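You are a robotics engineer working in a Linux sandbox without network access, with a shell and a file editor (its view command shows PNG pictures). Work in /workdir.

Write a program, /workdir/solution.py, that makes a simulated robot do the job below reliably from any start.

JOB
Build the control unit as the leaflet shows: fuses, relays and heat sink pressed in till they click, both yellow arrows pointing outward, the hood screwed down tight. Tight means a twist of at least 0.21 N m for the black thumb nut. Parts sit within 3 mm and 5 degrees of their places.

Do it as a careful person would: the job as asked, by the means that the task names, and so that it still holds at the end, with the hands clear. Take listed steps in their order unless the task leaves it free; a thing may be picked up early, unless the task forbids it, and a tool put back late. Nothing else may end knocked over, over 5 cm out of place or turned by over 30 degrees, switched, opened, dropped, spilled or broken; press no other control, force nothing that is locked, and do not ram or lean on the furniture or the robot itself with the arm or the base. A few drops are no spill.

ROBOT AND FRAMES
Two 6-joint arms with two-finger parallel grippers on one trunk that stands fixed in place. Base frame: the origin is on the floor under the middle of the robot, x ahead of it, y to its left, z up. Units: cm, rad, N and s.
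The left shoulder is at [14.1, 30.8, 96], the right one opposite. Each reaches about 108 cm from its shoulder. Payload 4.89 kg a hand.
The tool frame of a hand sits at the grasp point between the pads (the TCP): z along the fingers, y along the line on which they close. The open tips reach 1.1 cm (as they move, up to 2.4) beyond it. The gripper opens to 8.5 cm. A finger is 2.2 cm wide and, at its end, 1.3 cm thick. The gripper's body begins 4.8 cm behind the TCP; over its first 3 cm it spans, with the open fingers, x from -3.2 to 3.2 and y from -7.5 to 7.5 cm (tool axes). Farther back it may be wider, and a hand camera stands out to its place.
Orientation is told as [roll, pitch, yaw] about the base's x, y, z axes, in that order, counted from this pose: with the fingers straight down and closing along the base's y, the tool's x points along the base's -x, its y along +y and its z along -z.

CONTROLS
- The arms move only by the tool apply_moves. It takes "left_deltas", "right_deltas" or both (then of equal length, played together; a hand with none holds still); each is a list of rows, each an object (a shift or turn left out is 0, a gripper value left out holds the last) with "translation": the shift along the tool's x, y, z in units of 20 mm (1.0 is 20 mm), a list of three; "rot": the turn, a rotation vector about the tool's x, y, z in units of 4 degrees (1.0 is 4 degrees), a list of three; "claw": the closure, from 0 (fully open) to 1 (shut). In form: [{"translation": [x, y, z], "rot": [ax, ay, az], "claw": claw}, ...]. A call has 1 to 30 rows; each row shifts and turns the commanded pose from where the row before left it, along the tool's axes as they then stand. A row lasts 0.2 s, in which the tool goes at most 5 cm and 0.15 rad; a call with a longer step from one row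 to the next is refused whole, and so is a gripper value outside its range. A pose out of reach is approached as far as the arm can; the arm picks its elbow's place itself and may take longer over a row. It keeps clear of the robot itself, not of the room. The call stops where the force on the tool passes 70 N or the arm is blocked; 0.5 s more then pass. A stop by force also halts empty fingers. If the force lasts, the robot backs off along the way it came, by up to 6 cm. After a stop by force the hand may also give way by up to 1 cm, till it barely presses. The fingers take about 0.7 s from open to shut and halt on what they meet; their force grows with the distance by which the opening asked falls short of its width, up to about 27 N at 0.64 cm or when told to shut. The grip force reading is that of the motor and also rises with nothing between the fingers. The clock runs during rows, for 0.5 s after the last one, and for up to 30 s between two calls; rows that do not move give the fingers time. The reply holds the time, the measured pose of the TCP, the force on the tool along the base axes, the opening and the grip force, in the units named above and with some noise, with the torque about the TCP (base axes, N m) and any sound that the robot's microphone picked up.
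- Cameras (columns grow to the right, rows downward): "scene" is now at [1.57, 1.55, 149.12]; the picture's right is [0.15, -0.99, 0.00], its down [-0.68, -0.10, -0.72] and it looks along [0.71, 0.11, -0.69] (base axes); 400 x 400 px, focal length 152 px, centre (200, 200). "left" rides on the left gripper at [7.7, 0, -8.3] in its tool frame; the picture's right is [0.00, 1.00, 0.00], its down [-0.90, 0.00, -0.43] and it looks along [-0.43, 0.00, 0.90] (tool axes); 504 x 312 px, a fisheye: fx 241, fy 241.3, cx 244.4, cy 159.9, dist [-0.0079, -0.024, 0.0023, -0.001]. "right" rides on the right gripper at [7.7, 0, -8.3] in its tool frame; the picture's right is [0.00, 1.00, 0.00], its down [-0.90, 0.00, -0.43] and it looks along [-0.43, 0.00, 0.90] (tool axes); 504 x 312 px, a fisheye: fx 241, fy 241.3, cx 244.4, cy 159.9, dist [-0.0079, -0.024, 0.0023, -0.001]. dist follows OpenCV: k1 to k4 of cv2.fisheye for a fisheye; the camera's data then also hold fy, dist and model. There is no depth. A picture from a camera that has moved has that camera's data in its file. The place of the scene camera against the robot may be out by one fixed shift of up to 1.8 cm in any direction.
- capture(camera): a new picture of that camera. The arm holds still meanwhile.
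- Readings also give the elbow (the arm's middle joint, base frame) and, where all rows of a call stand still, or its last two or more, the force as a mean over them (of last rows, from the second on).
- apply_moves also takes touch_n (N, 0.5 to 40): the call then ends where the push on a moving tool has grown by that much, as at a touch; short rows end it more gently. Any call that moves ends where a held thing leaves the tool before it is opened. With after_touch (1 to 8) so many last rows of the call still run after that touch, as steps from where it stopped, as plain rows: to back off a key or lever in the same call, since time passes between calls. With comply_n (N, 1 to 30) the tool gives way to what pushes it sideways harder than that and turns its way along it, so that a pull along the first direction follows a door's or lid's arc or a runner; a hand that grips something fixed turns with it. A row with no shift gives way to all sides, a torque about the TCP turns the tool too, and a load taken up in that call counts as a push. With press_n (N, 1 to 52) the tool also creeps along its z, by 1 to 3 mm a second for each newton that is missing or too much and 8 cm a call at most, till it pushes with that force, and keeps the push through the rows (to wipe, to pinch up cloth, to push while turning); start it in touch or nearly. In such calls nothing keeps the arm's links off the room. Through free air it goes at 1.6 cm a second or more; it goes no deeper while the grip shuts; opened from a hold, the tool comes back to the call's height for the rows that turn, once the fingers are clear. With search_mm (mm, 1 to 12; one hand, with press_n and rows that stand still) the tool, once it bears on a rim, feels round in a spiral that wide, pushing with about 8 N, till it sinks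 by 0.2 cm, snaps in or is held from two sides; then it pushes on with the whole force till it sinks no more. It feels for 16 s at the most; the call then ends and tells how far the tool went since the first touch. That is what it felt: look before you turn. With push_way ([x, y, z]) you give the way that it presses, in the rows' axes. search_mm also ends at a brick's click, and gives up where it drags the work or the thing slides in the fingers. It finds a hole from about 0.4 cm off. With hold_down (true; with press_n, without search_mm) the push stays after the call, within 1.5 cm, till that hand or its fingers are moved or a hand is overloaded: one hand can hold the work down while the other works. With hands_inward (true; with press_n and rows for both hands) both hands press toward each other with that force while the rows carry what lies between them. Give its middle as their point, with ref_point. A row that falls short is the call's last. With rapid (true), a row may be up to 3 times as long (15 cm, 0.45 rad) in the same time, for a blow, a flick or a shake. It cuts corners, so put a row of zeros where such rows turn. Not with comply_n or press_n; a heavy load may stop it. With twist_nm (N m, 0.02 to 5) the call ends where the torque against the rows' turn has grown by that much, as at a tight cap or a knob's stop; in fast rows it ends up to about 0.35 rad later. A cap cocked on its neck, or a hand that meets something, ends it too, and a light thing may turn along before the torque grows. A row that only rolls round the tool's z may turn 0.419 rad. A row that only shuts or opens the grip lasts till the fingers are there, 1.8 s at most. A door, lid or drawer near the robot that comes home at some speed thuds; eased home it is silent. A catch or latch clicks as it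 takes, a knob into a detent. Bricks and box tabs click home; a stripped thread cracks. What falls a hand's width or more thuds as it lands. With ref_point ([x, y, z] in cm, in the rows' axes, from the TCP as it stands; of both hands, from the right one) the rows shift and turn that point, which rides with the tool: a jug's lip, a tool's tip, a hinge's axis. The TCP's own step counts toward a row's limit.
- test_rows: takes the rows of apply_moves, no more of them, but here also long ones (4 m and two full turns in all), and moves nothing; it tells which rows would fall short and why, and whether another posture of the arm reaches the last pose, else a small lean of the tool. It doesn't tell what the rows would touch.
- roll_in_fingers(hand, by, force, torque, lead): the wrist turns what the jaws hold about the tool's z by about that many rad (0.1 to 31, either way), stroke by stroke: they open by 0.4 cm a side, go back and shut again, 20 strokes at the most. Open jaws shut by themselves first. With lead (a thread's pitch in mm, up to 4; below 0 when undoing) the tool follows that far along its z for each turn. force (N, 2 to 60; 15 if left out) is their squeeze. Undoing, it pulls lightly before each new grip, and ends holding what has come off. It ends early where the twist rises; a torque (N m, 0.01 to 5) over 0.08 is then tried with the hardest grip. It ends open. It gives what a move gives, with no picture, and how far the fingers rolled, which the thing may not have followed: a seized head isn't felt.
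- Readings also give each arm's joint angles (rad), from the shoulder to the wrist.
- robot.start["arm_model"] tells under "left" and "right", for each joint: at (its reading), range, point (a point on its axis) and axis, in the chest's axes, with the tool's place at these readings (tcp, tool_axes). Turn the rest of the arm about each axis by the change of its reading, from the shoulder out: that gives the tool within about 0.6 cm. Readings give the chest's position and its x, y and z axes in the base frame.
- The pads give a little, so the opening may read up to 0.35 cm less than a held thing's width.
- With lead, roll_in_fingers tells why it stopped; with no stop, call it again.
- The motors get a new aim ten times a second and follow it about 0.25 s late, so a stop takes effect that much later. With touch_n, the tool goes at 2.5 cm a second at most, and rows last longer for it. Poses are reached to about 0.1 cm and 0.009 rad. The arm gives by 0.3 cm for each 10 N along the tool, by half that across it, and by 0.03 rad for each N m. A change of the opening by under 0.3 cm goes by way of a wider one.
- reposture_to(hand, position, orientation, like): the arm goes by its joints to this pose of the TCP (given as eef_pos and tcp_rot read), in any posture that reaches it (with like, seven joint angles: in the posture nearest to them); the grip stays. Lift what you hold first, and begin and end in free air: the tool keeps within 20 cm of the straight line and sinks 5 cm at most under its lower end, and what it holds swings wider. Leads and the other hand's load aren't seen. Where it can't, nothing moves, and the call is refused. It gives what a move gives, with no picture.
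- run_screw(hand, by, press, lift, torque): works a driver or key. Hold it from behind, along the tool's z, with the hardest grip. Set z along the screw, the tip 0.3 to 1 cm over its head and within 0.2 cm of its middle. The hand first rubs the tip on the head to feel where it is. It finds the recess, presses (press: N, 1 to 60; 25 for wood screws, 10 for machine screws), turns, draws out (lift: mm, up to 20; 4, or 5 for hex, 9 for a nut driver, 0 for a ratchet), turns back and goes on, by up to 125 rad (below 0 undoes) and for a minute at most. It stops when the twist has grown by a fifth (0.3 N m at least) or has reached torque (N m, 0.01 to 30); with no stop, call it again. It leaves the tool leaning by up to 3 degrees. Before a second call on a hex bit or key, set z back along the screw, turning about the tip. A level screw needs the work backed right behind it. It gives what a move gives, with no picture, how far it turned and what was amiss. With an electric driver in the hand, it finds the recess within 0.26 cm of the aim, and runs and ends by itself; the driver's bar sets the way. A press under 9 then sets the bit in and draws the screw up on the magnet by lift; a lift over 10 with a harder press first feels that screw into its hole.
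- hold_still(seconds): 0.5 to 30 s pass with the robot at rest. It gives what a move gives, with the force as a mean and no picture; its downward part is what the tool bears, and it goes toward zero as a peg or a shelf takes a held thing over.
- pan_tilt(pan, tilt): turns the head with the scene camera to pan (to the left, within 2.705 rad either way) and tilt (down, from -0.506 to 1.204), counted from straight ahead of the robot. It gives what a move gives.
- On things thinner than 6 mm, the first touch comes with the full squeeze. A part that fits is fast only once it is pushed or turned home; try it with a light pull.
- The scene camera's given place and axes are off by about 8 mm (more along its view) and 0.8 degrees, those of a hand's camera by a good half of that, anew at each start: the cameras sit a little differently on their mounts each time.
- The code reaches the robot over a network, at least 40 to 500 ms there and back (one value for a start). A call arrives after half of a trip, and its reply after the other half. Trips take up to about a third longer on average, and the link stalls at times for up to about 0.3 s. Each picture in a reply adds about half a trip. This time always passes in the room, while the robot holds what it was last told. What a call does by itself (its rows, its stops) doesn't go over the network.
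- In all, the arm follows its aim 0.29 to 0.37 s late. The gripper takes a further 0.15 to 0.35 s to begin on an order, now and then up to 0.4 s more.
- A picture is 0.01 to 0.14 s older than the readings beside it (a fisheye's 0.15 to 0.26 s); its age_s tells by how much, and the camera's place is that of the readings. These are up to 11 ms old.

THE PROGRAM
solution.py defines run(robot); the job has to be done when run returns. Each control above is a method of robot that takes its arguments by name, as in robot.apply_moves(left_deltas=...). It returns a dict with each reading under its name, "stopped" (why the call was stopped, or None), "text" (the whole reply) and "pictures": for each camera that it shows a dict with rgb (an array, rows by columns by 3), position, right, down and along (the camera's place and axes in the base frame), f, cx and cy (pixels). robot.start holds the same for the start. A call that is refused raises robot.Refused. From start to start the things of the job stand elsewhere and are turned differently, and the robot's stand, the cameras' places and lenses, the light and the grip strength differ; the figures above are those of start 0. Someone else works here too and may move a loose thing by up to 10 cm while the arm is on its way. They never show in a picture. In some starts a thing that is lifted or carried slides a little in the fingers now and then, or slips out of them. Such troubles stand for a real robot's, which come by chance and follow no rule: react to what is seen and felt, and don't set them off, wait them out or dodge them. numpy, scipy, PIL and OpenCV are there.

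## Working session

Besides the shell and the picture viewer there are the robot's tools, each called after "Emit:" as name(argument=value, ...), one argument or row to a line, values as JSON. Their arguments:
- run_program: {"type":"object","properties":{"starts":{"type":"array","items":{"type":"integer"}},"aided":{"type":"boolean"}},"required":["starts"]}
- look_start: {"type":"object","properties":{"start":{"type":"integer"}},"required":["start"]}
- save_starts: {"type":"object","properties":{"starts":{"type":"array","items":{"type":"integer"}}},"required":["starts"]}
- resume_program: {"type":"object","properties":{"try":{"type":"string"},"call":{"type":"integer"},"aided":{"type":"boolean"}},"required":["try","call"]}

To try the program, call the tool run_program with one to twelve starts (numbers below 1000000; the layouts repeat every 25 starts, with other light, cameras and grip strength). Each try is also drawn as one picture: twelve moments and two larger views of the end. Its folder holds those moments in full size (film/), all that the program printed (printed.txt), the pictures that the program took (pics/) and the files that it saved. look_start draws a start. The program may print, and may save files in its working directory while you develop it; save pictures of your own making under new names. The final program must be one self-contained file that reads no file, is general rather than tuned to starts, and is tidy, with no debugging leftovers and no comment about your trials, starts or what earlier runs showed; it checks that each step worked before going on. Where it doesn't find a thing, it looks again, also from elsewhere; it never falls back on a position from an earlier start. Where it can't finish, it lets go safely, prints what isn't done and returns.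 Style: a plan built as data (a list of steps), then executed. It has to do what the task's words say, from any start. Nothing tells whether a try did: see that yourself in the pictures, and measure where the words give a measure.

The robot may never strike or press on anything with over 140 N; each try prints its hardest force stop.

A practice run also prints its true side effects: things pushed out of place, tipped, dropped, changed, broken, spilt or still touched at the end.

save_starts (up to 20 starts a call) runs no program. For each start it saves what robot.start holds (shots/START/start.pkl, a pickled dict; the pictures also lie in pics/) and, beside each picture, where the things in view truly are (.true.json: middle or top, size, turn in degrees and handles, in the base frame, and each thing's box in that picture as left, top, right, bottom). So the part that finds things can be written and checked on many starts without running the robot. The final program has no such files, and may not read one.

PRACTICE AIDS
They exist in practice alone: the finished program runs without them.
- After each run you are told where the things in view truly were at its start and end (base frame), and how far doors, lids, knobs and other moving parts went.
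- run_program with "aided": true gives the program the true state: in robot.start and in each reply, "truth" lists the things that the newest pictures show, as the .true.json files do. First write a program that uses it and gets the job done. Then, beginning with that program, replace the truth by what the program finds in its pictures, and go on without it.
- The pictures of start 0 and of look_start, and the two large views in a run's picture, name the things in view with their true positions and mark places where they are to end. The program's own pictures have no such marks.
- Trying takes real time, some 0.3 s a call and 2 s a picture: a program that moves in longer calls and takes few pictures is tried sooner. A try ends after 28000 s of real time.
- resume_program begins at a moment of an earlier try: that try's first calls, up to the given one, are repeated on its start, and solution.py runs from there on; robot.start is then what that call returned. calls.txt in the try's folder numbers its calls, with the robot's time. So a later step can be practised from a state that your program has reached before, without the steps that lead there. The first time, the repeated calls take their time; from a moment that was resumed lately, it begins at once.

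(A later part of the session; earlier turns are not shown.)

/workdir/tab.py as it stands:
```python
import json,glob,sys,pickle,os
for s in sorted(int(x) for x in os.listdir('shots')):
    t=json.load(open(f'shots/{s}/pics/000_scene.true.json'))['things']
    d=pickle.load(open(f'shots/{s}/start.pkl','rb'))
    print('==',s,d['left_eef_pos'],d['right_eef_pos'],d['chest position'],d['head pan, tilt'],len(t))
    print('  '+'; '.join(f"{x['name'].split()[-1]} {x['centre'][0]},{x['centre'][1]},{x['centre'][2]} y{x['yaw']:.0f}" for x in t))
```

```bash
cd /workdir; cat > lib0.py <<'E'
import numpy as np, cv2, pickle
from scipy.spatial.transform import Rotation as Rot
R0=np.diag([-1.,1.,-1.])
def rpy2R(r): return Rot.from_euler('xyz',r).as_matrix()@R0
def R2rpy(R): return Rot.from_matrix(R@R0).as_euler('xyz')
def ray(p,uv):
    uv=np.atleast_2d(np.asarray(uv,float))
    if 'dist' in p:
        x=(uv[:,0]-p['cx'])/p['f']; y=(uv[:,1]-p['cy'])/p['fy']
        rd=np.hypot(x,y); th=rd.copy(); k=p['dist']
        for _ in range(8):
            t2=th*th
            th=rd/(1+t2*(k[0]+t2*(k[1]+t2*(k[2]+t2*k[3]))))
        s=np.sin(th)/np.maximum(rd,1e-9)
        d=np.c_[x*s,y*s,np.cos(th)]
    else:
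        d=np.c_[(uv[:,0]-p['cx'])/p['f'],(uv[:,1]-p['cy'])/p['f'],np.ones(len(uv))]
        d/=np.linalg.norm(d,axis=1)[:,None]
    return d@np.array([p['right'],p['down'],p['along']])
def onz(p,uv,z):
    d=ray(p,uv); o=np.asarray(p['position'])
    return o+d*((z-o[2])/d[:,2])[:,None]
def proj(p,P):
    P=np.asarray(P,float)
    q=(P-np.asarray(p['position']))@np.array([p['right'],p['down'],p['along']]).T
    if 'dist' in p:
        r=np.hypot(q[...,0],q[...,1]); th=np.arctan2(r,q[...,2]); t2=th*th; k=p['dist']
        s=th*(1+t2*(k[0]+t2*(k[1]+t2*(k[2]+t2*k[3]))))/np.maximum(r,1e-9)
        return np.stack([p['cx']+p['f']*q[...,0]*s,p['cy']+p['fy']*q[...,1]*s],-1)
    return np.stack([p['cx']+p['f']*q[...,0]/q[...,2],p['cy']+p['f']*q[...,1]/q[...,2]],-1)
class Arm:
    def __init__(s,robot):
        s.r=robot; s.last=robot.start; s.log=[]
    def pose(s,h): return np.array(s.last[h+'_eef_pos'],float),rpy2R(s.last[h+'_tcp_rot'])
    def rows(s,h,p,R,step=4.,ang=0.13,claw=None):
        p0,Ra=s.pose(h); p=np.asarray(p,float)
        rv=Rot.from_matrix(Ra.T@R).as_rotvec()
        n=max(1,int(np.ceil(max(np.linalg.norm(p-p0)/step,np.linalg.norm(rv)/ang))))
        out=[]
        for i in range(n):
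            Ri=Ra@Rot.from_rotvec(rv*i/n).as_matrix()
            row={'translation':list(map(float,Ri.T@(p-p0)/n/2)),'rot':list(map(float,np.degrees(rv/n)/4))}
            if claw is not None: row['claw']=claw
            out.append(row)
        return out
    def go(s,h,p,R,step=4.,ang=0.13,claw=None,**kw):
        rows=s.rows(h,p,R,step,ang,claw)
        for i in range(0,len(rows),30):
            s.last=s.r.apply_moves(**{h+'_deltas':rows[i:i+30]},**kw)
            if s.last['stopped']: print('stopped',s.last['stopped']); break
        return s.last
    def cap(s,h,tag=''):
        r=s.r.capture(camera=h)
        p=r['pictures'][h]
        s.log.append(dict(tag=tag,hand=h,pic=p,reply={k:v for k,v in r.items() if k!='pictures'},last={k:v for k,v in s.last.items() if k!='pictures'}))
        return p
    def save(s): pickle.dump(s.log,open('log.pkl','wb'))
E
python3 -c "
from lib0 import *
d=pickle.load(open('shots/1/start.pkl','rb'))
p=d['pictures']['left']
print(onz(p,[[145,301],[281,304],[443,157],[100,157],[401,262]],74))
p=d['pictures']['scene']
print(onz(p,[[120+374/6,130+403/6],[120+696/6,130+440/6]],74))
r=ray(p,[[120+395/6,130+170/6],[120+722/6,130+196/6]])
for x in (112,116,120,124): print(p['position']+r*((x-p['position'][0])/r[:,0])[:,None])
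"; python3 tab.py | tail -24
```

```text
[[111.37045542   4.1080937   74.        ]
 [108.30951178  47.13284903  74.        ]
 [ 60.05688137  81.94657092  74.        ]
 [ 60.2716348    7.80301264  74.        ]
 [ 94.77072302  83.31644301  74.        ]]
[[106.85028052  46.4140432   74.        ]
 [109.80458923   3.64507807  74.        ]]
[[112.          43.6094469  105.15349701]
 [112.           4.90397013 106.10498493]]
[[116.          45.08995097 103.49508773]
 [116.           4.97546522 104.48121299]]
[[120.          46.57045504 101.83667845]
 [120.           5.04696031 102.85744106]]
[[124.          48.05095912 100.17826917]
 [124.           5.1184554  101.23366912]]
== 13 [49.82, 42.05, 99.14] [55.95, -3.4, 99.47] [-0.0, -0.03, 96.0] [0.134, 0.761] 14
  board 72.6,51.4,75.4 y81; spacer 94.3,63.3,74.6 y-119; spacer 81.4,38.1,74.6 y70; fan 66.2,-15.7,76.5 y132; inlet 82.4,5.3,75.6 y120; hood 82.8,-18.4,78.7 y87; fuse 91.5,41.8,75.3 y-95; fuse 96.3,41.4,75.3 y-95; relay 84.1,56.6,75.2 y-33; relay 88.3,65.9,75.2 y-37; sink 91.7,50.4,75.2 y-87; nut 72.9,1.6,74.9 y-172; nut 72.5,-4.2,74.9 y-7; chassis 74.7,21.0,77.9 y-90
== 14 [56.04, -0.73, 100.85] [42.72, -47.64, 105.14] [0.0, -0.0, 96.0] [-0.251, 0.653] 16
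  board 69.5,5.0,75.4 y10; spacer 71.3,-49.8,74.6 y-60; spacer 55.4,-23.0,74.6 y26; spacer 88.7,-41.3,74.6 y-117; spacer 72.7,-13.2,74.6 y155; fan 76.2,-56.1,76.5 y-133; inlet 91.0,-67.6,75.6 y124; hood 105.7,-46.4,78.7 y-52; fuse 62.1,-13.0,75.3 y-45; fuse 65.5,-9.5,75.3 y-45; relay 82.2,-15.9,75.2 y142; relay 84.7,-30.5,75.2 y5; sink 77.3,-24.1,75.2 y73; nut 108.9,-67.1,74.9 y49; nut 104.3,-63.6,74.9 y-124; rest 63.7,-11.3,74.6 y-45
== 15 [50.33, 36.32, 105.9] [55.97, -3.36, 101.4] [0.0, -0.01, 95.99] [0.199, 0.648] 14
  board 68.7,44.6,75.4 y-93; spacer 93.4,52.2,74.6 y141; spacer 84.5,52.6,74.6 y-176; fan 72.9,-13.2,76.5 y-134; inlet 73.8,-26.7,75.6 y134; hood 98.7,-7.6,78.7 y-116; fuse 88.9,41.0,75.3 y-90; fuse 93.7,41.0,75.3 y-90; relay 76.6,56.4,75.2 y137; relay 90.3,62.3,75.2 y91; sink 80.7,46.4,75.2 y-179; nut 71.8,-0.9,74.9 y-152; nut 76.8,-2.7,74.9 y-99; chassis 74.7,21.0,77.9 y-90
== 16 [55.82, -5.02, 104.43] [56.35, -55.97, 107.75] [-0.0, 0.01, 96.01] [-0.34, 0.801] 15
  board 45.7,-18.3,75.4 y108; spacer 74.9,-53.0,74.6 y-170; spacer 61.5,-17.0,74.6 y-69; spacer 82.8,-55.9,74.6 y160; fan 85.4,-67.2,76.5 y-12; inlet 91.5,-65.5,75.6 y48; hood 104.6,-42.9,78.7 y128; fuse 69.7,-11.9,75.3 y-46; fuse 73.1,-8.6,75.3 y-46; relay 62.5,-22.7,75.2 y-9; relay 58.8,1.3,75.2 y14; sink 79.7,-29.8,75.2 y-59; nut 102.9,-67.0,74.9 y138; rest 71.3,-10.3,74.6 y-46; chassis 73.3,-38.4,77.9 y-45
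== 17 [41.3, 48.57, 97.8] [55.96, -3.28, 98.85] [-0.01, -0.0, 95.99] [0.119, 0.726] 14
  board 69.6,45.3,75.4 y100; spacer 79.3,64.2,74.6 y-30; spacer 80.3,35.3,74.6 y169; spacer 63.1,29.7,74.6 y107; fan 86.3,16.1,76.5 y72; inlet 64.4,16.5,75.6 y58; hood 78.3,-12.3,78.7 y-93; fuse 88.6,39.2,75.3 y-56; relay 85.4,55.7,75.2 y163; relay 78.7,57.7,75.2 y109; sink 92.6,29.9,75.2 y-89; nut 84.8,10.8,74.9 y23; nut 66.7,-10.7,74.9 y-160; chassis 74.7,21.0,77.9 y-90
== 18 [54.65, 12.46, 106.96] [57.24, -49.4, 107.3] [0.02, -0.0, 96.0] [-0.108, 0.771] 15
  board 64.1,-15.3,75.4 y50; spacer 76.6,-41.8,74.6 y105; spacer 73.4,6.5,74.6 y-113; spacer 62.3,-33.1,74.6 y69; fan 97.6,-19.1,76.5 y102; inlet 101.6,-55.2,75.6 y-121; hood 112.3,-48.8,78.7 y133; fuse 80.0,-10.5,75.3 y-8; fuse 80.7,-5.7,75.3 y-8; relay 90.9,-26.0,75.2 y112; relay 50.2,-17.1,75.2 y-146; sink 57.5,-5.8,75.2 y-148; nut 95.9,-56.1,74.9 y51; nut 90.8,-54.2,74.9 y-127; chassis 80.4,-31.3,77.9 y-45
== 19 [58.4, 38.74, 101.4] [58.06, -12.2, 103.37] [0.01, -0.01, 95.99] [0.208, 0.733] 15
  board 73.3,40.3,75.4 y7; spacer 78.4,-0.4,74.6 y-121; spacer 85.5,3.4,74.6 y175; spacer 89.3,5.7,74.6 y167; fan 88.5,25.6,76.5 y28; inlet 78.8,-12.2,75.6 y-142; hood 101.2,-8.7,78.7 y21; fuse 90.9,37.8,75.3 y-88; fuse 95.7,38.0,75.3 y-88; relay 98.8,22.1,75.2 y157; sink 86.9,51.9,75.2 y-91; nut 71.5,-16.2,74.9 y-156; nut 79.4,-27.2,74.9 y-34; chassis 74.7,21.0,77.9 y-90; rest 93.2,37.9,74.6 y-88
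== 20 [52.47, 43.07, 106.84] [55.2, -9.83, 98.01] [-0.01, 0.0, 95.99] [0.218, 0.614] 14
  board 71.4,54.3,75.4 y-90; spacer 63.6,8.4,74.6 y-100; spacer 78.2,1.4,74.6 y16; spacer 82.9,46.9,74.6 y-131; fan 72.4,-4.3,76.5 y155; inlet 94.5,-0.5,75.6 y-112; hood 90.4,-18.4,78.7 y85; fuse 90.9,41.4,75.3 y-90; fuse 95.7,41.4,75.3 y-90; relay 87.3,50.2,75.2 y-53; relay 88.6,23.2,75.2 y99; sink 79.2,41.1,75.2 y37; nut 63.3,18.1,74.9 y-126; chassis 74.7,21.0,77.9 y-90
== 21 [64.91, 3.66, 98.0] [53.93, -55.57, 106.94] [0.01, -0.01, 96.0] [-0.522, 0.632] 16
  board 53.6,-23.9,75.4 y-134; spacer 86.8,-46.2,74.6 y-176; spacer 89.6,-37.3,74.6 y165; spacer 64.6,-4.1,74.6 y-59; spacer 94.9,-59.3,74.6 y-105; fan 63.8,-44.4,76.5 y-155; inlet 86.3,-57.6,75.6 y-38; hood 109.9,-46.3,78.7 y151; fuse 67.5,-18.8,75.3 y-31; fuse 70.0,-14.7,75.3 y-31; relay 91.4,-23.2,75.2 y39; relay 53.3,-10.9,75.2 y-52; sink 82.9,-29.5,75.2 y-39; nut 101.0,-75.5,74.9 y179; nut 81.0,-55.0,74.9 y93; rest 68.7,-16.8,74.6 y-31
== 22 [49.72, 55.27, 100.5] [55.91, -4.18, 102.5] [0.0, 0.01, 96.0] [0.269, 0.679] 12
  board 71.7,56.2,75.4 y-17; spacer 65.0,29.6,74.6 y179; fan 71.2,-6.4,76.5 y176; inlet 77.4,-15.5,75.6 y-7; hood 93.0,-12.1,78.7 y99; fuse 87.7,46.7,75.3 y-89; fuse 92.5,46.8,75.3 y-89; relay 76.5,44.0,75.2 y155; sink 85.5,61.3,75.2 y144; nut 72.2,0.3,74.9 y90; nut 74.9,-25.7,74.9 y179; chassis 74.7,21.0,77.9 y-90
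== 23 [60.91, 49.72, 108.4] [55.82, -5.2, 101.34] [0.01, 0.01, 96.0] [0.194, 0.822] 12
  board 76.6,50.8,75.4 y3; spacer 70.4,38.4,74.6 y-16; fan 77.3,3.8,76.5 y120; inlet 65.8,-20.9,75.6 y-23; hood 90.9,-7.5,78.7 y-104; fuse 93.9,38.9,75.3 y-64; fuse 98.2,41.0,75.3 y-64; relay 97.4,50.9,75.2 y-51; relay 88.8,12.4,75.2 y71; nut 69.2,-2.2,74.9 y177; nut 60.2,24.1,74.9 y154; chassis 74.7,21.0,77.9 y-90
== 24 [46.27, 39.76, 104.77] [55.52, -7.68, 104.18] [0.0, 0.01, 95.99] [0.23, 0.585] 10
  board 70.4,46.0,75.4 y98; fan 89.1,13.0,76.5 y11; inlet 65.9,-6.3,75.6 y106; hood 87.3,-10.1,78.7 y-83; fuse 84.7,44.1,75.3 y-57; fuse 88.7,46.7,75.3 y-57; relay 71.6,61.4,75.2 y40; sink 84.7,34.9,75.2 y148; nut 68.0,-1.0,74.9 y52; nut 72.5,4.4,74.9 y-80
```

```bash
cd /workdir; (cat lib0.py; cat <<'E'
def run(robot):
    a=Arm(robot)
    Rl=rpy2R([0,-np.radians(50),0])
    r=a.go('left',[70,30,105],Rl)
    print(r.keys(), r['pictures'].keys()); print(r['text'])
    a.go('left',[97,25,98],Rl); a.cap('left','leaf')
    for z,x in ((101,109),(93,107),(86,105)):
        for y in ((40,30,20,10) if z!=93 else (10,20,30,40)):
            a.go('left',[x,y,z],Rl); a.cap('left','leaf')
            print(a.last['left_eef_pos'],a.last['clock'])
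    a.go('left',[90,30,100],Rl)
    a.save()
E
) > solution.py
```

```text
(no output)
```

Emit:
run_program(
  starts=[1],
  aided=true,
)

```text
start 1: the program ran to its end; ended at 28 s after 28 calls; force stops 0; side effects: none; picture: runs/004_start1/film.png
truly, at the start (base frame, cm): control board middle [71.5, 42.7, 75.4], turned -162.0 degrees; white spacer middle [63.2, 19.8, 74.6], turned -39.0 degrees; white spacer middle [85.5, 38.9, 74.6], turned 48.0 degrees; white spacer middle [68.9, -5.2, 74.6], turned -135.0 degrees; white spacer middle [89.0, 28.2, 74.6], turned -63.0 degrees; cooling fan middle [90.5, 10.6, 76.5], turned -164.0 degrees; mains inlet middle [85.7, -2.9, 75.6], turned -20.0 degrees; clear hood middle [103.7, -11.1, 78.7], turned 60.0 degrees; cartridge fuse middle [92.5, 38.0, 75.3], turned -81.0 degrees; cartridge fuse middle [97.2, 38.7, 75.3], turned -81.0 degrees; plug-in relay middle [99.3, 45.5, 75.2], turned -116.0 degrees; plug-in relay middle [80.9, 52.9, 75.2], turned 141.0 degrees; heat sink middle [91.8, 47.2, 75.2], turned -4.0 degrees; black thumb nut middle [71.6, -0.6, 74.9], turned 11.0 degrees; black thumb nut middle [76.7, -9.7, 74.9], turned -107.0 degrees; steel chassis middle [74.7, 21.0, 77.9], turned -90.0 degrees
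truly, at the end (base frame, cm): control board middle [71.5, 42.7, 75.4], turned -162.0 degrees; white spacer middle [63.2, 19.8, 74.6], turned -39.0 degrees; white spacer middle [85.5, 38.9, 74.6], turned 48.0 degrees; white spacer middle [68.9, -5.2, 74.6], turned -135.0 degrees; white spacer middle [89.0, 28.2, 74.6], turned -63.0 degrees; cooling fan middle [90.5, 10.6, 76.5], turned -164.0 degrees; mains inlet middle [85.7, -2.9, 75.6], turned -20.0 degrees; clear hood middle [103.7, -11.1, 78.7], turned 60.0 degrees; cartridge fuse middle [92.5, 38.0, 75.3], turned -81.0 degrees; cartridge fuse middle [97.2, 38.7, 75.3], turned -81.0 degrees; plug-in relay middle [99.3, 45.5, 75.2], turned -116.0 degrees; plug-in relay middle [80.9, 52.9, 75.2], turned 141.0 degrees; heat sink middle [91.8, 47.2, 75.2], turned -4.0 degrees; black thumb nut middle [71.6, -0.6, 74.9], turned 11.0 degrees; black thumb nut middle [76.7, -9.7, 74.9], turned -107.0 degrees; fuse rest middle [94.8, 38.3, 74.6], turned -81.0 degrees
dict_keys(['stopped', 'text', 'clock', 'left_eef_pos', 'left_tcp_rot', 'left_wrist_force', 'left_wrist_torque', 'left_gripper_width', 'left_finger_force', 'left_joint angles', 'left_elbow', 'right_eef_pos', 'right_tcp_rot', 'right_wrist_force', 'right_wrist_torque', 'right_gripper_width', 'right_finger_force', 'right_joint angles', 'right_elbow', "left joints allow a turn about the tool's z of", 'chest position', 'chest axes', 'head pan, tilt', 'truth', 'pictures']) dict_keys([])
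clock: 2.1
left_eef_pos: [69.89, 30.03, 105.01]
left_tcp_rot: [0.002, -0.864, 0.002]
left_wrist_force: [-0.1, -0.4, 0.5]
left_wrist_torque: [0.02, 0.02, 0.03]
left_gripper_width: 8.53
left_finger_force: 0.0
left_joint angles: [-0.03, 0.192, 0.0, 2.058, 3.114, 1.552, -0.017]
left_elbow: [13.98, 41.5, 137.7]
right_eef_pos: [61.48, -10.38, 101.56]
right_tcp_rot: [0.0, 0.0, 0.0]
right_wrist_force: [-0.4, 0.2, -0.2]
right_wrist_torque: [0.01, 0.0, -0.01]
right_gripper_width: 8.54
right_finger_force: 0.1
right_joint angles: [0.307, 0.351, 0.0, 1.484, 1.833, 1.571, 0.307]
right_elbow: [19.64, -37.07, 135.65]
left joints allow a turn about the tool's z of: [2.967, -2.967]
chest position: [-0.01, -0.01, 95.98]
chest axes: [[1.0, -0.0001, 0.0], [0.0001, 1.0, 0.0], [0.0, 0.0, 1.0]]
head pan, tilt: [0.267, 0.616]
[109.0, 39.81, 100.99] 8.0
[108.94, 30.03, 100.91] 9.5
[109.06, 19.98, 101.0] 11.1
[108.92, 16.54, 100.96] 13.4
[106.98, 9.99, 92.93] 14.8
[107.06, 19.91, 93.03] 16.4
[106.93, 30.05, 93.04] 17.9
[106.95, 39.97, 92.89] 19.6
[104.99, 40.03, 86.08] 20.8
[105.0, 29.98, 85.93] 22.2
[104.98, 20.01, 86.02] 23.7
[104.95, 10.01, 85.98] 25.2
```

```bash
cd /workdir; ls runs/004_start1 runs/004_start1/pics; cat runs/004_start1/calls.txt | head; python3 -c "
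from lib0 import *
L=pickle.load(open('runs/004_start1/log.pkl','rb'))
im=[l['pic']['rgb'][::-1,::-1] for l in L]
cv2.imwrite('/tmp/a.png',cv2.resize(im[0],None,fx=3,fy=3,interpolation=cv2.INTER_CUBIC)[...,::-1])
m=np.vstack([np.hstack(im[1+3*i:4+3*i]) for i in range(4)])
cv2.imwrite('/tmp/b.png',m[...,::-1])
"
```

```text
runs/004_start1:
calls.txt
film
film.png
log.pkl
pics
printed.txt
solution.py

runs/004_start1/pics:
000_left.json
000_left.png
000_right.json
000_right.png
000_scene.json
000_scene.png
004_left.json
004_left.png
006_left.json
006_left.png
008_left.json
008_left.png
011_left.json
011_left.png
013_left.json
013_left.png
015_left.json
015_left.png
018_left.json
018_left.png
020_left.json
020_left.png
022_left.json
022_left.png
024_left.json
024_left.png
027_left.json
027_left.png
029_left.json
029_left.png
031_left.json
031_left.png
1 2.1 s apply_moves
2 5.2 s apply_moves
3 5.3 s capture
4 8.0 s apply_moves
5 8.1 s capture
6 9.5 s apply_moves
7 9.6 s capture
8 11.1 s apply_moves
9 11.2 s capture
10 13.4 s apply_moves
```

View /tmp/a.png

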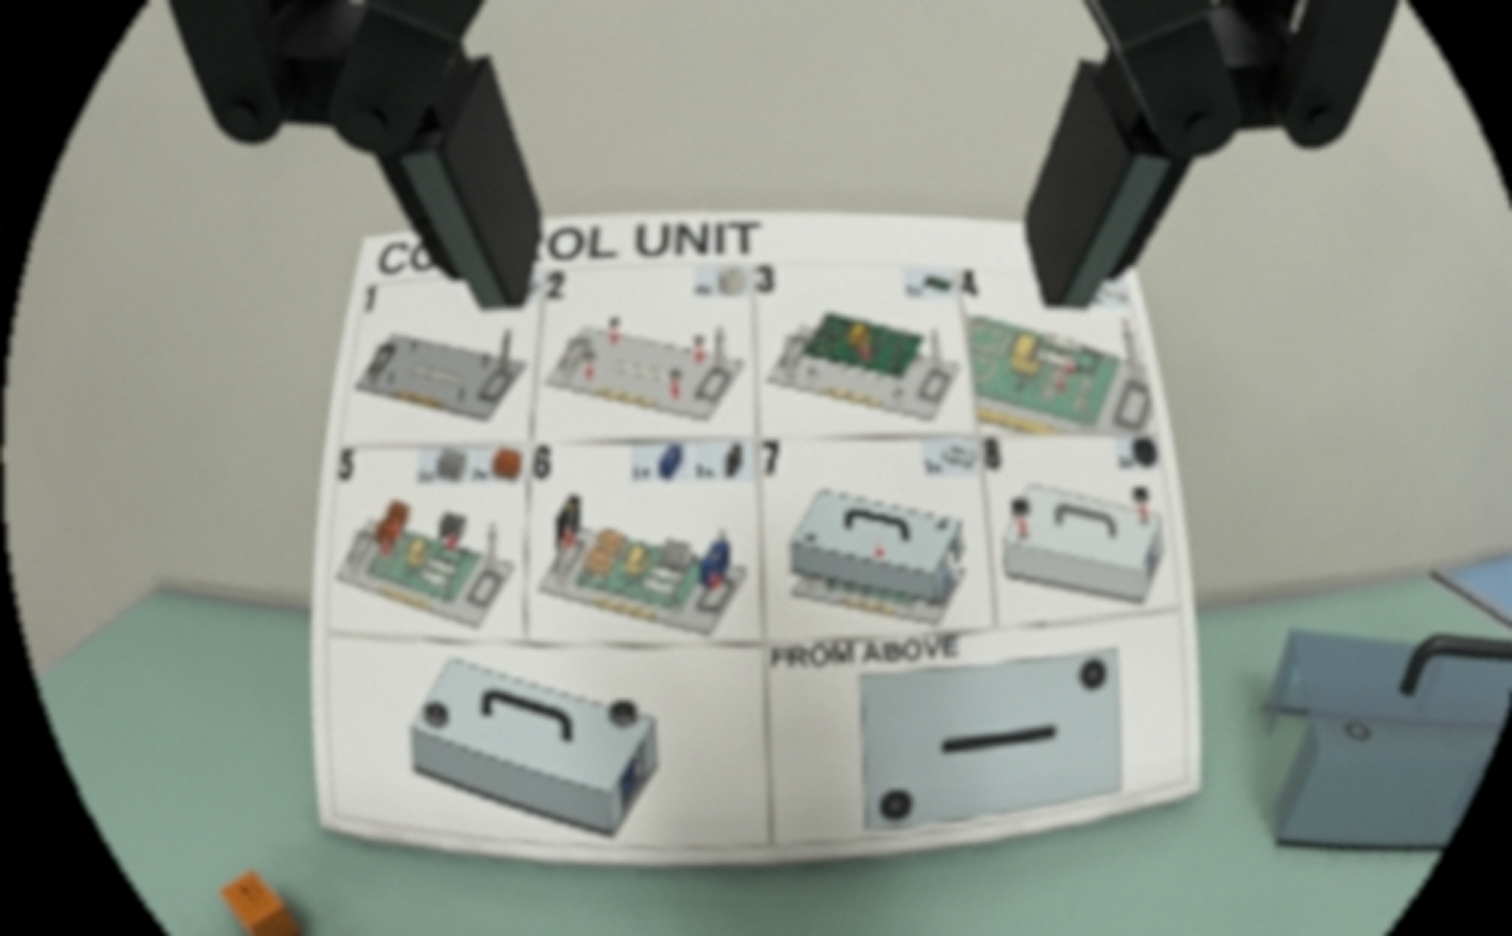

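View /tmp/b.png

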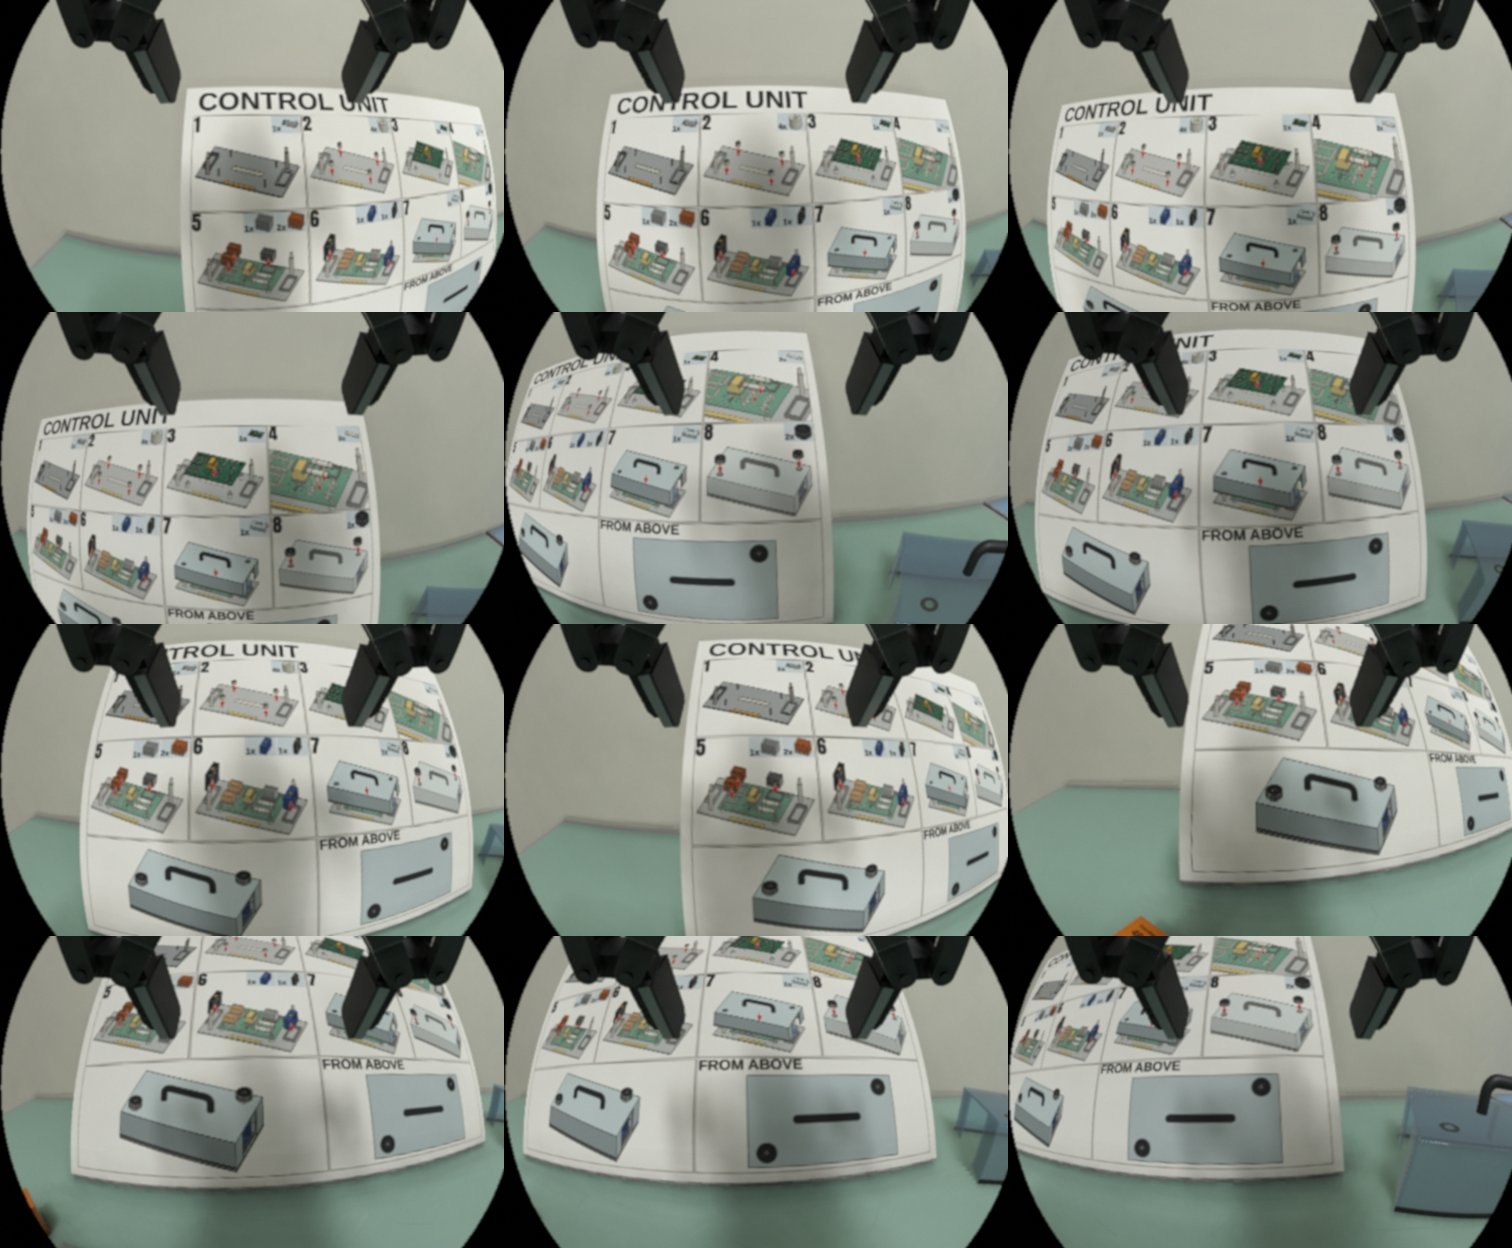

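```bash
cd /workdir; python3 -c "
from lib0 import *
L=pickle.load(open('runs/004_start1/log.pkl','rb'))
im=[l['pic']['rgb'][::-1,::-1] for l in L]
def c(i,x,y,w=130,h=110): return cv2.resize(np.ascontiguousarray(im[i][y:y+h,x:x+w]),None,fx=5,fy=5,interpolation=cv2.INTER_CUBIC)
m=np.vstack([np.hstack([c(1,185,105),c(2,190,105)]),np.hstack([c(3,190,105),c(5,190,20)])])
cv2.imwrite('/tmp/a.png',m[...,::-1])
m=np.vstack([np.hstack([c(8,185,108),c(7,185,108)]),np.hstack([c(6,190,108),c(5,190,108)])])
cv2.imwrite('/tmp/b.png',m[...,::-1])
"
```

```text
(no output)
```

View /tmp/a.png

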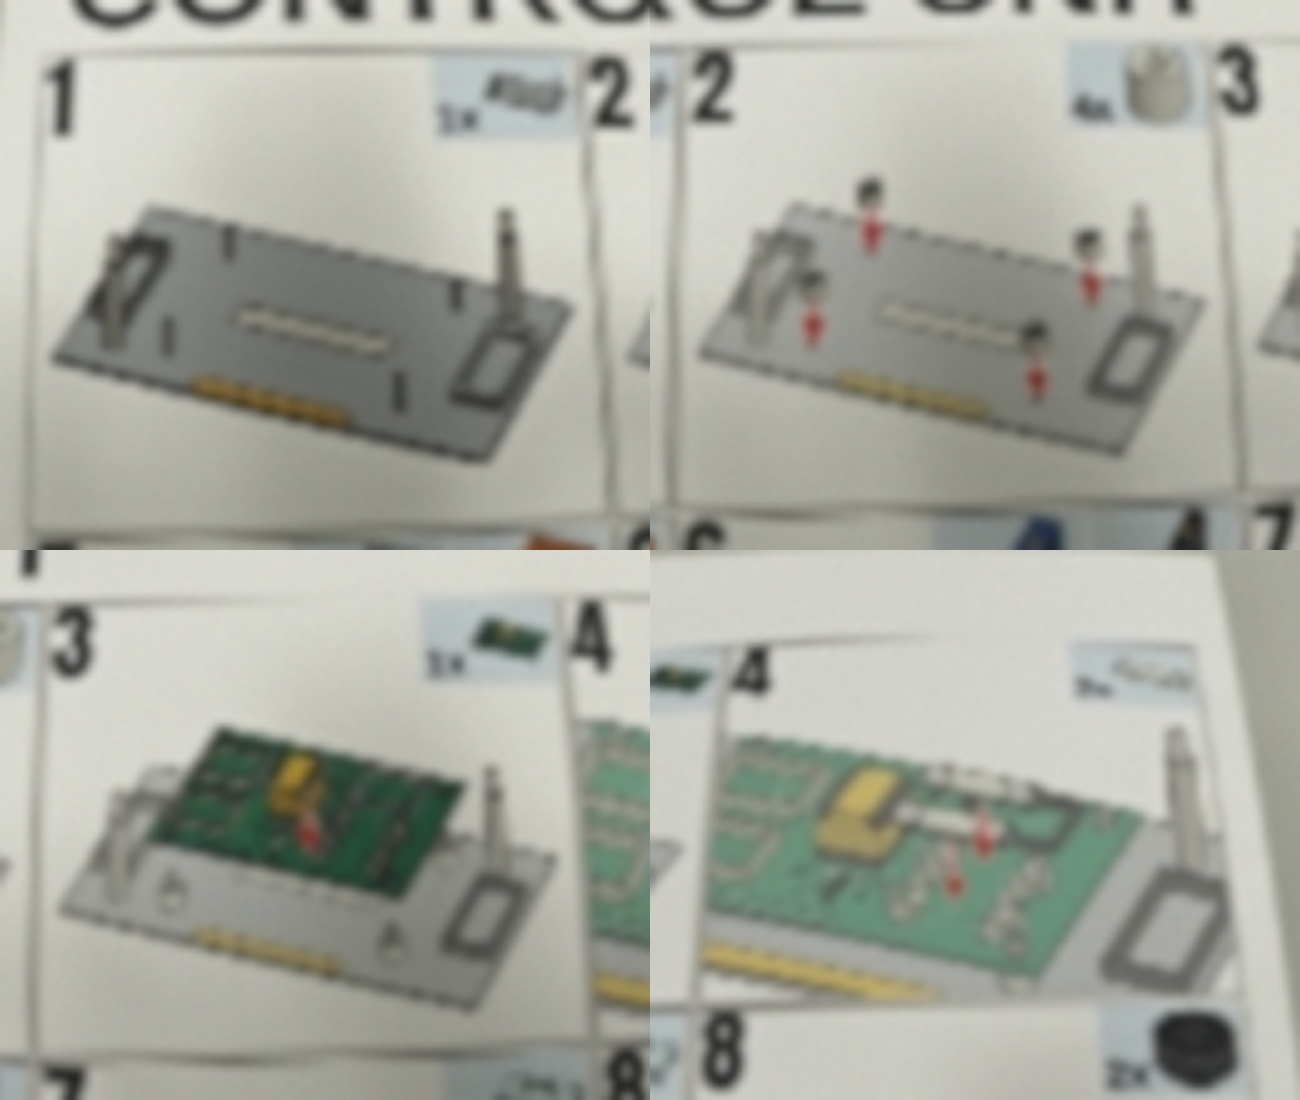

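View /tmp/b.png

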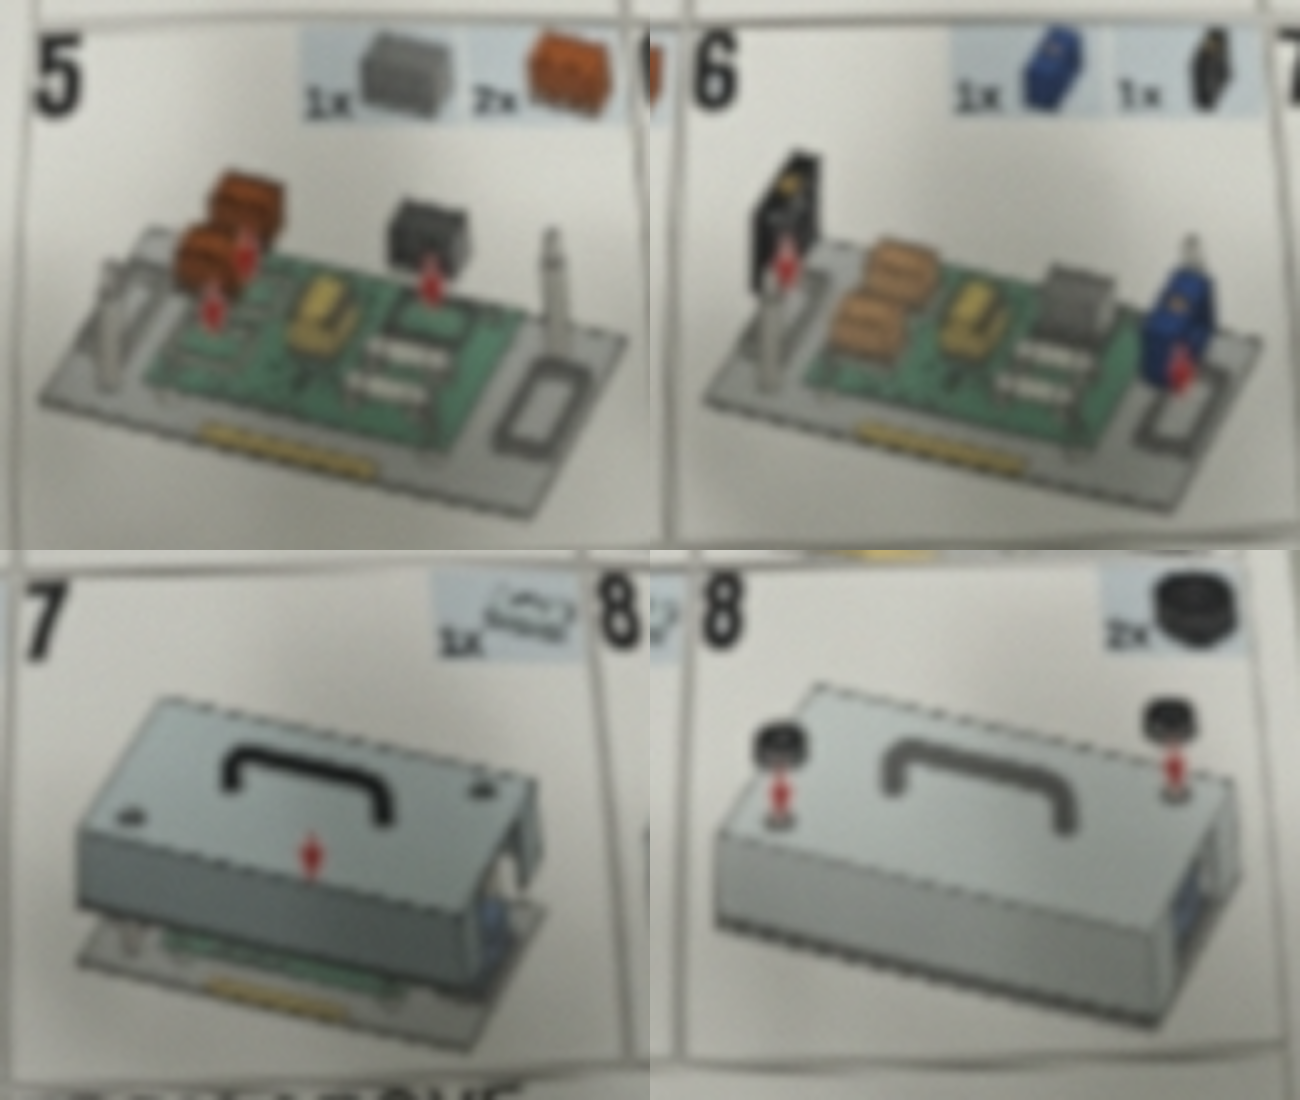

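```bash
cd /workdir; (cat lib0.py; cat <<'E'
CAMP=np.array([7.7,0,-8.3]); CAMZ=np.array([-0.433,0,0.9015])
def view(P,dist,yaw,pitch):
    R=rpy2R([0,np.radians(pitch),np.radians(yaw)])
    return np.asarray(P)-R@CAMZ*dist-R@CAMP,R
def run(robot):
    a=Arm(robot)
    T=robot.start['truth']
    print(T)
    T=T['things'] if isinstance(T,dict) else T
    def shots(h,P,d,tag,vs):
        for yaw,pitch in vs:
            p,R=view(P,d,yaw,pitch)
            p0,_=a.pose(h)
            if np.linalg.norm(p0[:2]-p[:2])>6 and min(p0[2],p[2])<88:
                a.go(h,[p0[0],p0[1],max(p0[2],88)],a.pose(h)[1])
                a.go(h,[p[0],p[1],max(p[2],88)],R)
            a.go(h,p,R); a.cap(h,tag)
    V=[(0,25.6),(0,0),(90,0),(-90,0),(0,-25)]
    a.go('right',[60,-45,102],R0)
    ch=[74.7,21,74.5]
    shots('left',ch,26,'chassis',[(0,25.6),(0,0),(60,0),(120,0),(-60,0),(-120,0),(0,-30)])
    shots('left',[74.7,29,74.5],22,'chassisL',V)
    shots('left',[74.7,13,74.5],22,'chassisR',V)
    shots('left',[71.5,42.7,74.5],17,'board',V)
    shots('left',[94.8,38.3,75],16,'fuse',V)
    shots('left',[91.8,47.2,75],16,'sink',V)
    shots('left',[80.9,52.9,75],16,'relay',V)
    shots('left',[89,28.2,75],15,'spacer',V[:3])
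    a.go('left',[60,55,102],R0)
    shots('right',[90.5,10.6,77],17,'fan',V)
    shots('right',[85.7,-2.9,76],17,'inlet',V)
    shots('right',[71.6,-0.6,75],15,'nut',[(0,25.6),(0,0),(0,-30)])
    shots('right',[103.7,-11.1,78],25,'hood',[(0,25.6),(0,0),(60,-10),(-30,-20),(-120,-10)])
    a.go('right',[70,-20,102],R0)
    a.save()
E
) > solution.py
```

```text
(no output)
```

Emit:
run_program(
  starts=[1],
  aided=true,
)

```text
start 1: the program ran to its end; ended at 202 s after 175 calls; force stops 0; side effects: none; picture: runs/005_start1/film.png
truly, at the start (base frame, cm): control board middle [71.5, 42.7, 75.4], turned -162.0 degrees; white spacer middle [63.2, 19.8, 74.6], turned -39.0 degrees; white spacer middle [85.5, 38.9, 74.6], turned 48.0 degrees; white spacer middle [68.9, -5.2, 74.6], turned -135.0 degrees; white spacer middle [89.0, 28.2, 74.6], turned -63.0 degrees; cooling fan middle [90.5, 10.6, 76.5], turned -164.0 degrees; mains inlet middle [85.7, -2.9, 75.6], turned -20.0 degrees; clear hood middle [103.7, -11.1, 78.7], turned 60.0 degrees; cartridge fuse middle [92.5, 38.0, 75.3], turned -81.0 degrees; cartridge fuse middle [97.2, 38.7, 75.3], turned -81.0 degrees; plug-in relay middle [99.3, 45.5, 75.2], turned -116.0 degrees; plug-in relay middle [80.9, 52.9, 75.2], turned 141.0 degrees; heat sink middle [91.8, 47.2, 75.2], turned -4.0 degrees; black thumb nut middle [71.6, -0.6, 74.9], turned 11.0 degrees; black thumb nut middle [76.7, -9.7, 74.9], turned -107.0 degrees; steel chassis middle [74.7, 21.0, 77.9], turned -90.0 degrees
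truly, at the end (base frame, cm): control board middle [71.5, 42.7, 75.4], turned -162.0 degrees; white spacer middle [63.2, 19.8, 74.6], turned -39.0 degrees; white spacer middle [85.5, 38.9, 74.6], turned 48.0 degrees; white spacer middle [68.9, -5.2, 74.6], turned -135.0 degrees; white spacer middle [89.0, 28.2, 74.6], turned -63.0 degrees; cooling fan middle [90.5, 10.6, 76.5], turned -164.0 degrees; mains inlet middle [85.7, -2.9, 75.6], turned -20.0 degrees; clear hood middle [103.7, -11.1, 78.7], turned 60.0 degrees; cartridge fuse middle [92.5, 38.0, 75.3], turned -81.0 degrees; cartridge fuse middle [97.2, 38.7, 75.3], turned -81.0 degrees; plug-in relay middle [99.3, 45.5, 75.2], turned -116.0 degrees; plug-in relay middle [80.9, 52.9, 75.2], turned 141.0 degrees; heat sink middle [91.8, 47.2, 75.2], turned -4.0 degrees; black thumb nut middle [71.6, -0.6, 74.9], turned 11.0 degrees; black thumb nut middle [76.7, -9.7, 74.9], turned -107.0 degrees
[{'name': 'control board', 'centre': [71.5, 42.7, 75.4], 'size': [14.0, 10.0, 2.8], 'yaw': -162.0, 'tilt': 0, 'foot_top_z': [74.0, 76.8]}, {'name': 'white spacer', 'centre': [63.2, 19.8, 74.6], 'size': [1.2, 1.2, 1.2], 'yaw': -39.0, 'tilt': 0, 'foot_top_z': [74.0, 75.2]}, {'name': 'white spacer', 'centre': [85.5, 38.9, 74.6], 'size': [1.2, 1.2, 1.2], 'yaw': 48.0, 'tilt': 0, 'foot_top_z': [74.0, 75.2]}, {'name': 'white spacer', 'centre': [68.9, -5.2, 74.6], 'size': [1.2, 1.2, 1.2], 'yaw': -135.0, 'tilt': 0, 'foot_top_z': [74.0, 75.2]}, {'name': 'white spacer', 'centre': [89.0, 28.2, 74.6], 'size': [1.2, 1.2, 1.2], 'yaw': -63.0, 'tilt': 0, 'foot_top_z': [74.0, 75.2]}, {'name': 'cooling fan', 'centre': [90.5, 10.6, 76.5], 'size': [1.5, 5.0, 5.0], 'yaw': -164.0, 'tilt': 0, 'foot_top_z': [74.0, 79.0]}, {'name': 'mains inlet',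 'centre': [85.7, -2.9, 75.6], 'size': [2.0, 5.0, 3.2], 'yaw': -20.0, 'tilt': 0, 'foot_top_z': [74.0, 77.2]}, {'name': 'clear hood', 'centre': [103.7, -11.1, 78.7], 'size': [22.6, 12.6, 9.4], 'yaw': 60.0, 'tilt': 0, 'foot_top_z': [74.0, 83.4], 'handles': [[103.7, -11.1, 82.6]]}, {'name': 'cartridge fuse', 'centre': [92.5, 38.0, 75.3], 'size': [3.8, 1.0, 1.0], 'yaw': -81.0, 'tilt': 9, 'foot_top_z': [74.7, 75.9]}, {'name': 'cartridge fuse', 'centre': [97.2, 38.7, 75.3], 'size': [3.8, 1.0, 1.0], 'yaw': -81.0, 'tilt': 9, 'foot_top_z': [74.7, 75.9]}, {'name': 'plug-in relay', 'centre': [99.3, 45.5, 75.2], 'size': [2.8, 2.1, 2.5], 'yaw': -116.0, 'tilt': 0, 'foot_top_z': [74.0, 76.5]}, {'name': 'plug-in relay', 'centre': [80.9, 52.9, 75.2], 'size': [2.8, 2.1, 2.5], 'yaw': 141.0, 'tilt': 0, 'foot_top_z': [74.0, 76.5]}, {'name': 'heat sink', 'centre': [91.8, 47.2, 75.2], 'size': [3.0, 2.2, 2.5], 'yaw': -4.0, 'tilt': 0, 'foot_top_z': [74.0, 76.5]}, {'name': 'black thumb nut', 'centre': [71.6, -0.6, 74.9], 'size': [2.8, 2.8, 1.9], 'yaw': 11.0, 'tilt': 0, 'foot_top_z': [74.0, 75.9]}, {'name': 'black thumb nut', 'centre': [76.7, -9.7, 74.9], 'size': [2.8, 2.8, 1.9], 'yaw': -107.0, 'tilt': 0, 'foot_top_z': [74.0, 75.9]}, {'name': 'steel chassis', 'centre': [74.7, 21.0, 77.9], 'size': [22.6, 12.6, 7.8], 'yaw': -90.0, 'tilt': 0, 'foot_top_z': [74.0, 81.8]}]
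```

```bash
cd /workdir; cat > mont.py <<'E'
import sys
from lib0 import *
def mont(L,out,w=250,h=200,f=2,cols=3):
    ims=[]
    for l in L:
        p=l['pic']; x=int(p['cx'])-w//2; y=max(0,int(p['cy'])-h//2)
        im=cv2.resize(np.ascontiguousarray(p['rgb'][y:y+h,x:x+w]),None,fx=f,fy=f,interpolation=cv2.INTER_CUBIC)
        ims.append(im)
    while len(ims)%cols: ims.append(ims[0]*0)
    m=np.vstack([np.hstack(ims[i:i+cols]) for i in range(0,len(ims),cols)])
    cv2.imwrite(out,m[...,::-1])
E
python3 -c "
from mont import *
L=pickle.load(open('runs/005_start1/log.pkl','rb'))
for i,l in enumerate(L): print(i,l['tag'],l['reply'][l['hand']+'_eef_pos'],l['reply'][l['hand']+'_tcp_rot'],l['pic']['position'])
mont([l for l in L if l['tag']=='chassis'][:6],'/tmp/a.png')
mont([l for l in L if l['tag']=='board'][:4],'/tmp/b.png',250,220,3,2)
"
```

```text
Traceback (most recent call last):
  File "<string>", line 4, in <module>
    for i,l in enumerate(L): print(i,l['tag'],l['reply'][l['hand']+'_eef_pos'],l['reply'][l['hand']+'_tcp_rot'],l['pic']['position'])
                                              ~~~~~~~~~~^^^^^^^^^^^^^^^^^^^^^^
KeyError: 'left_eef_pos'
```

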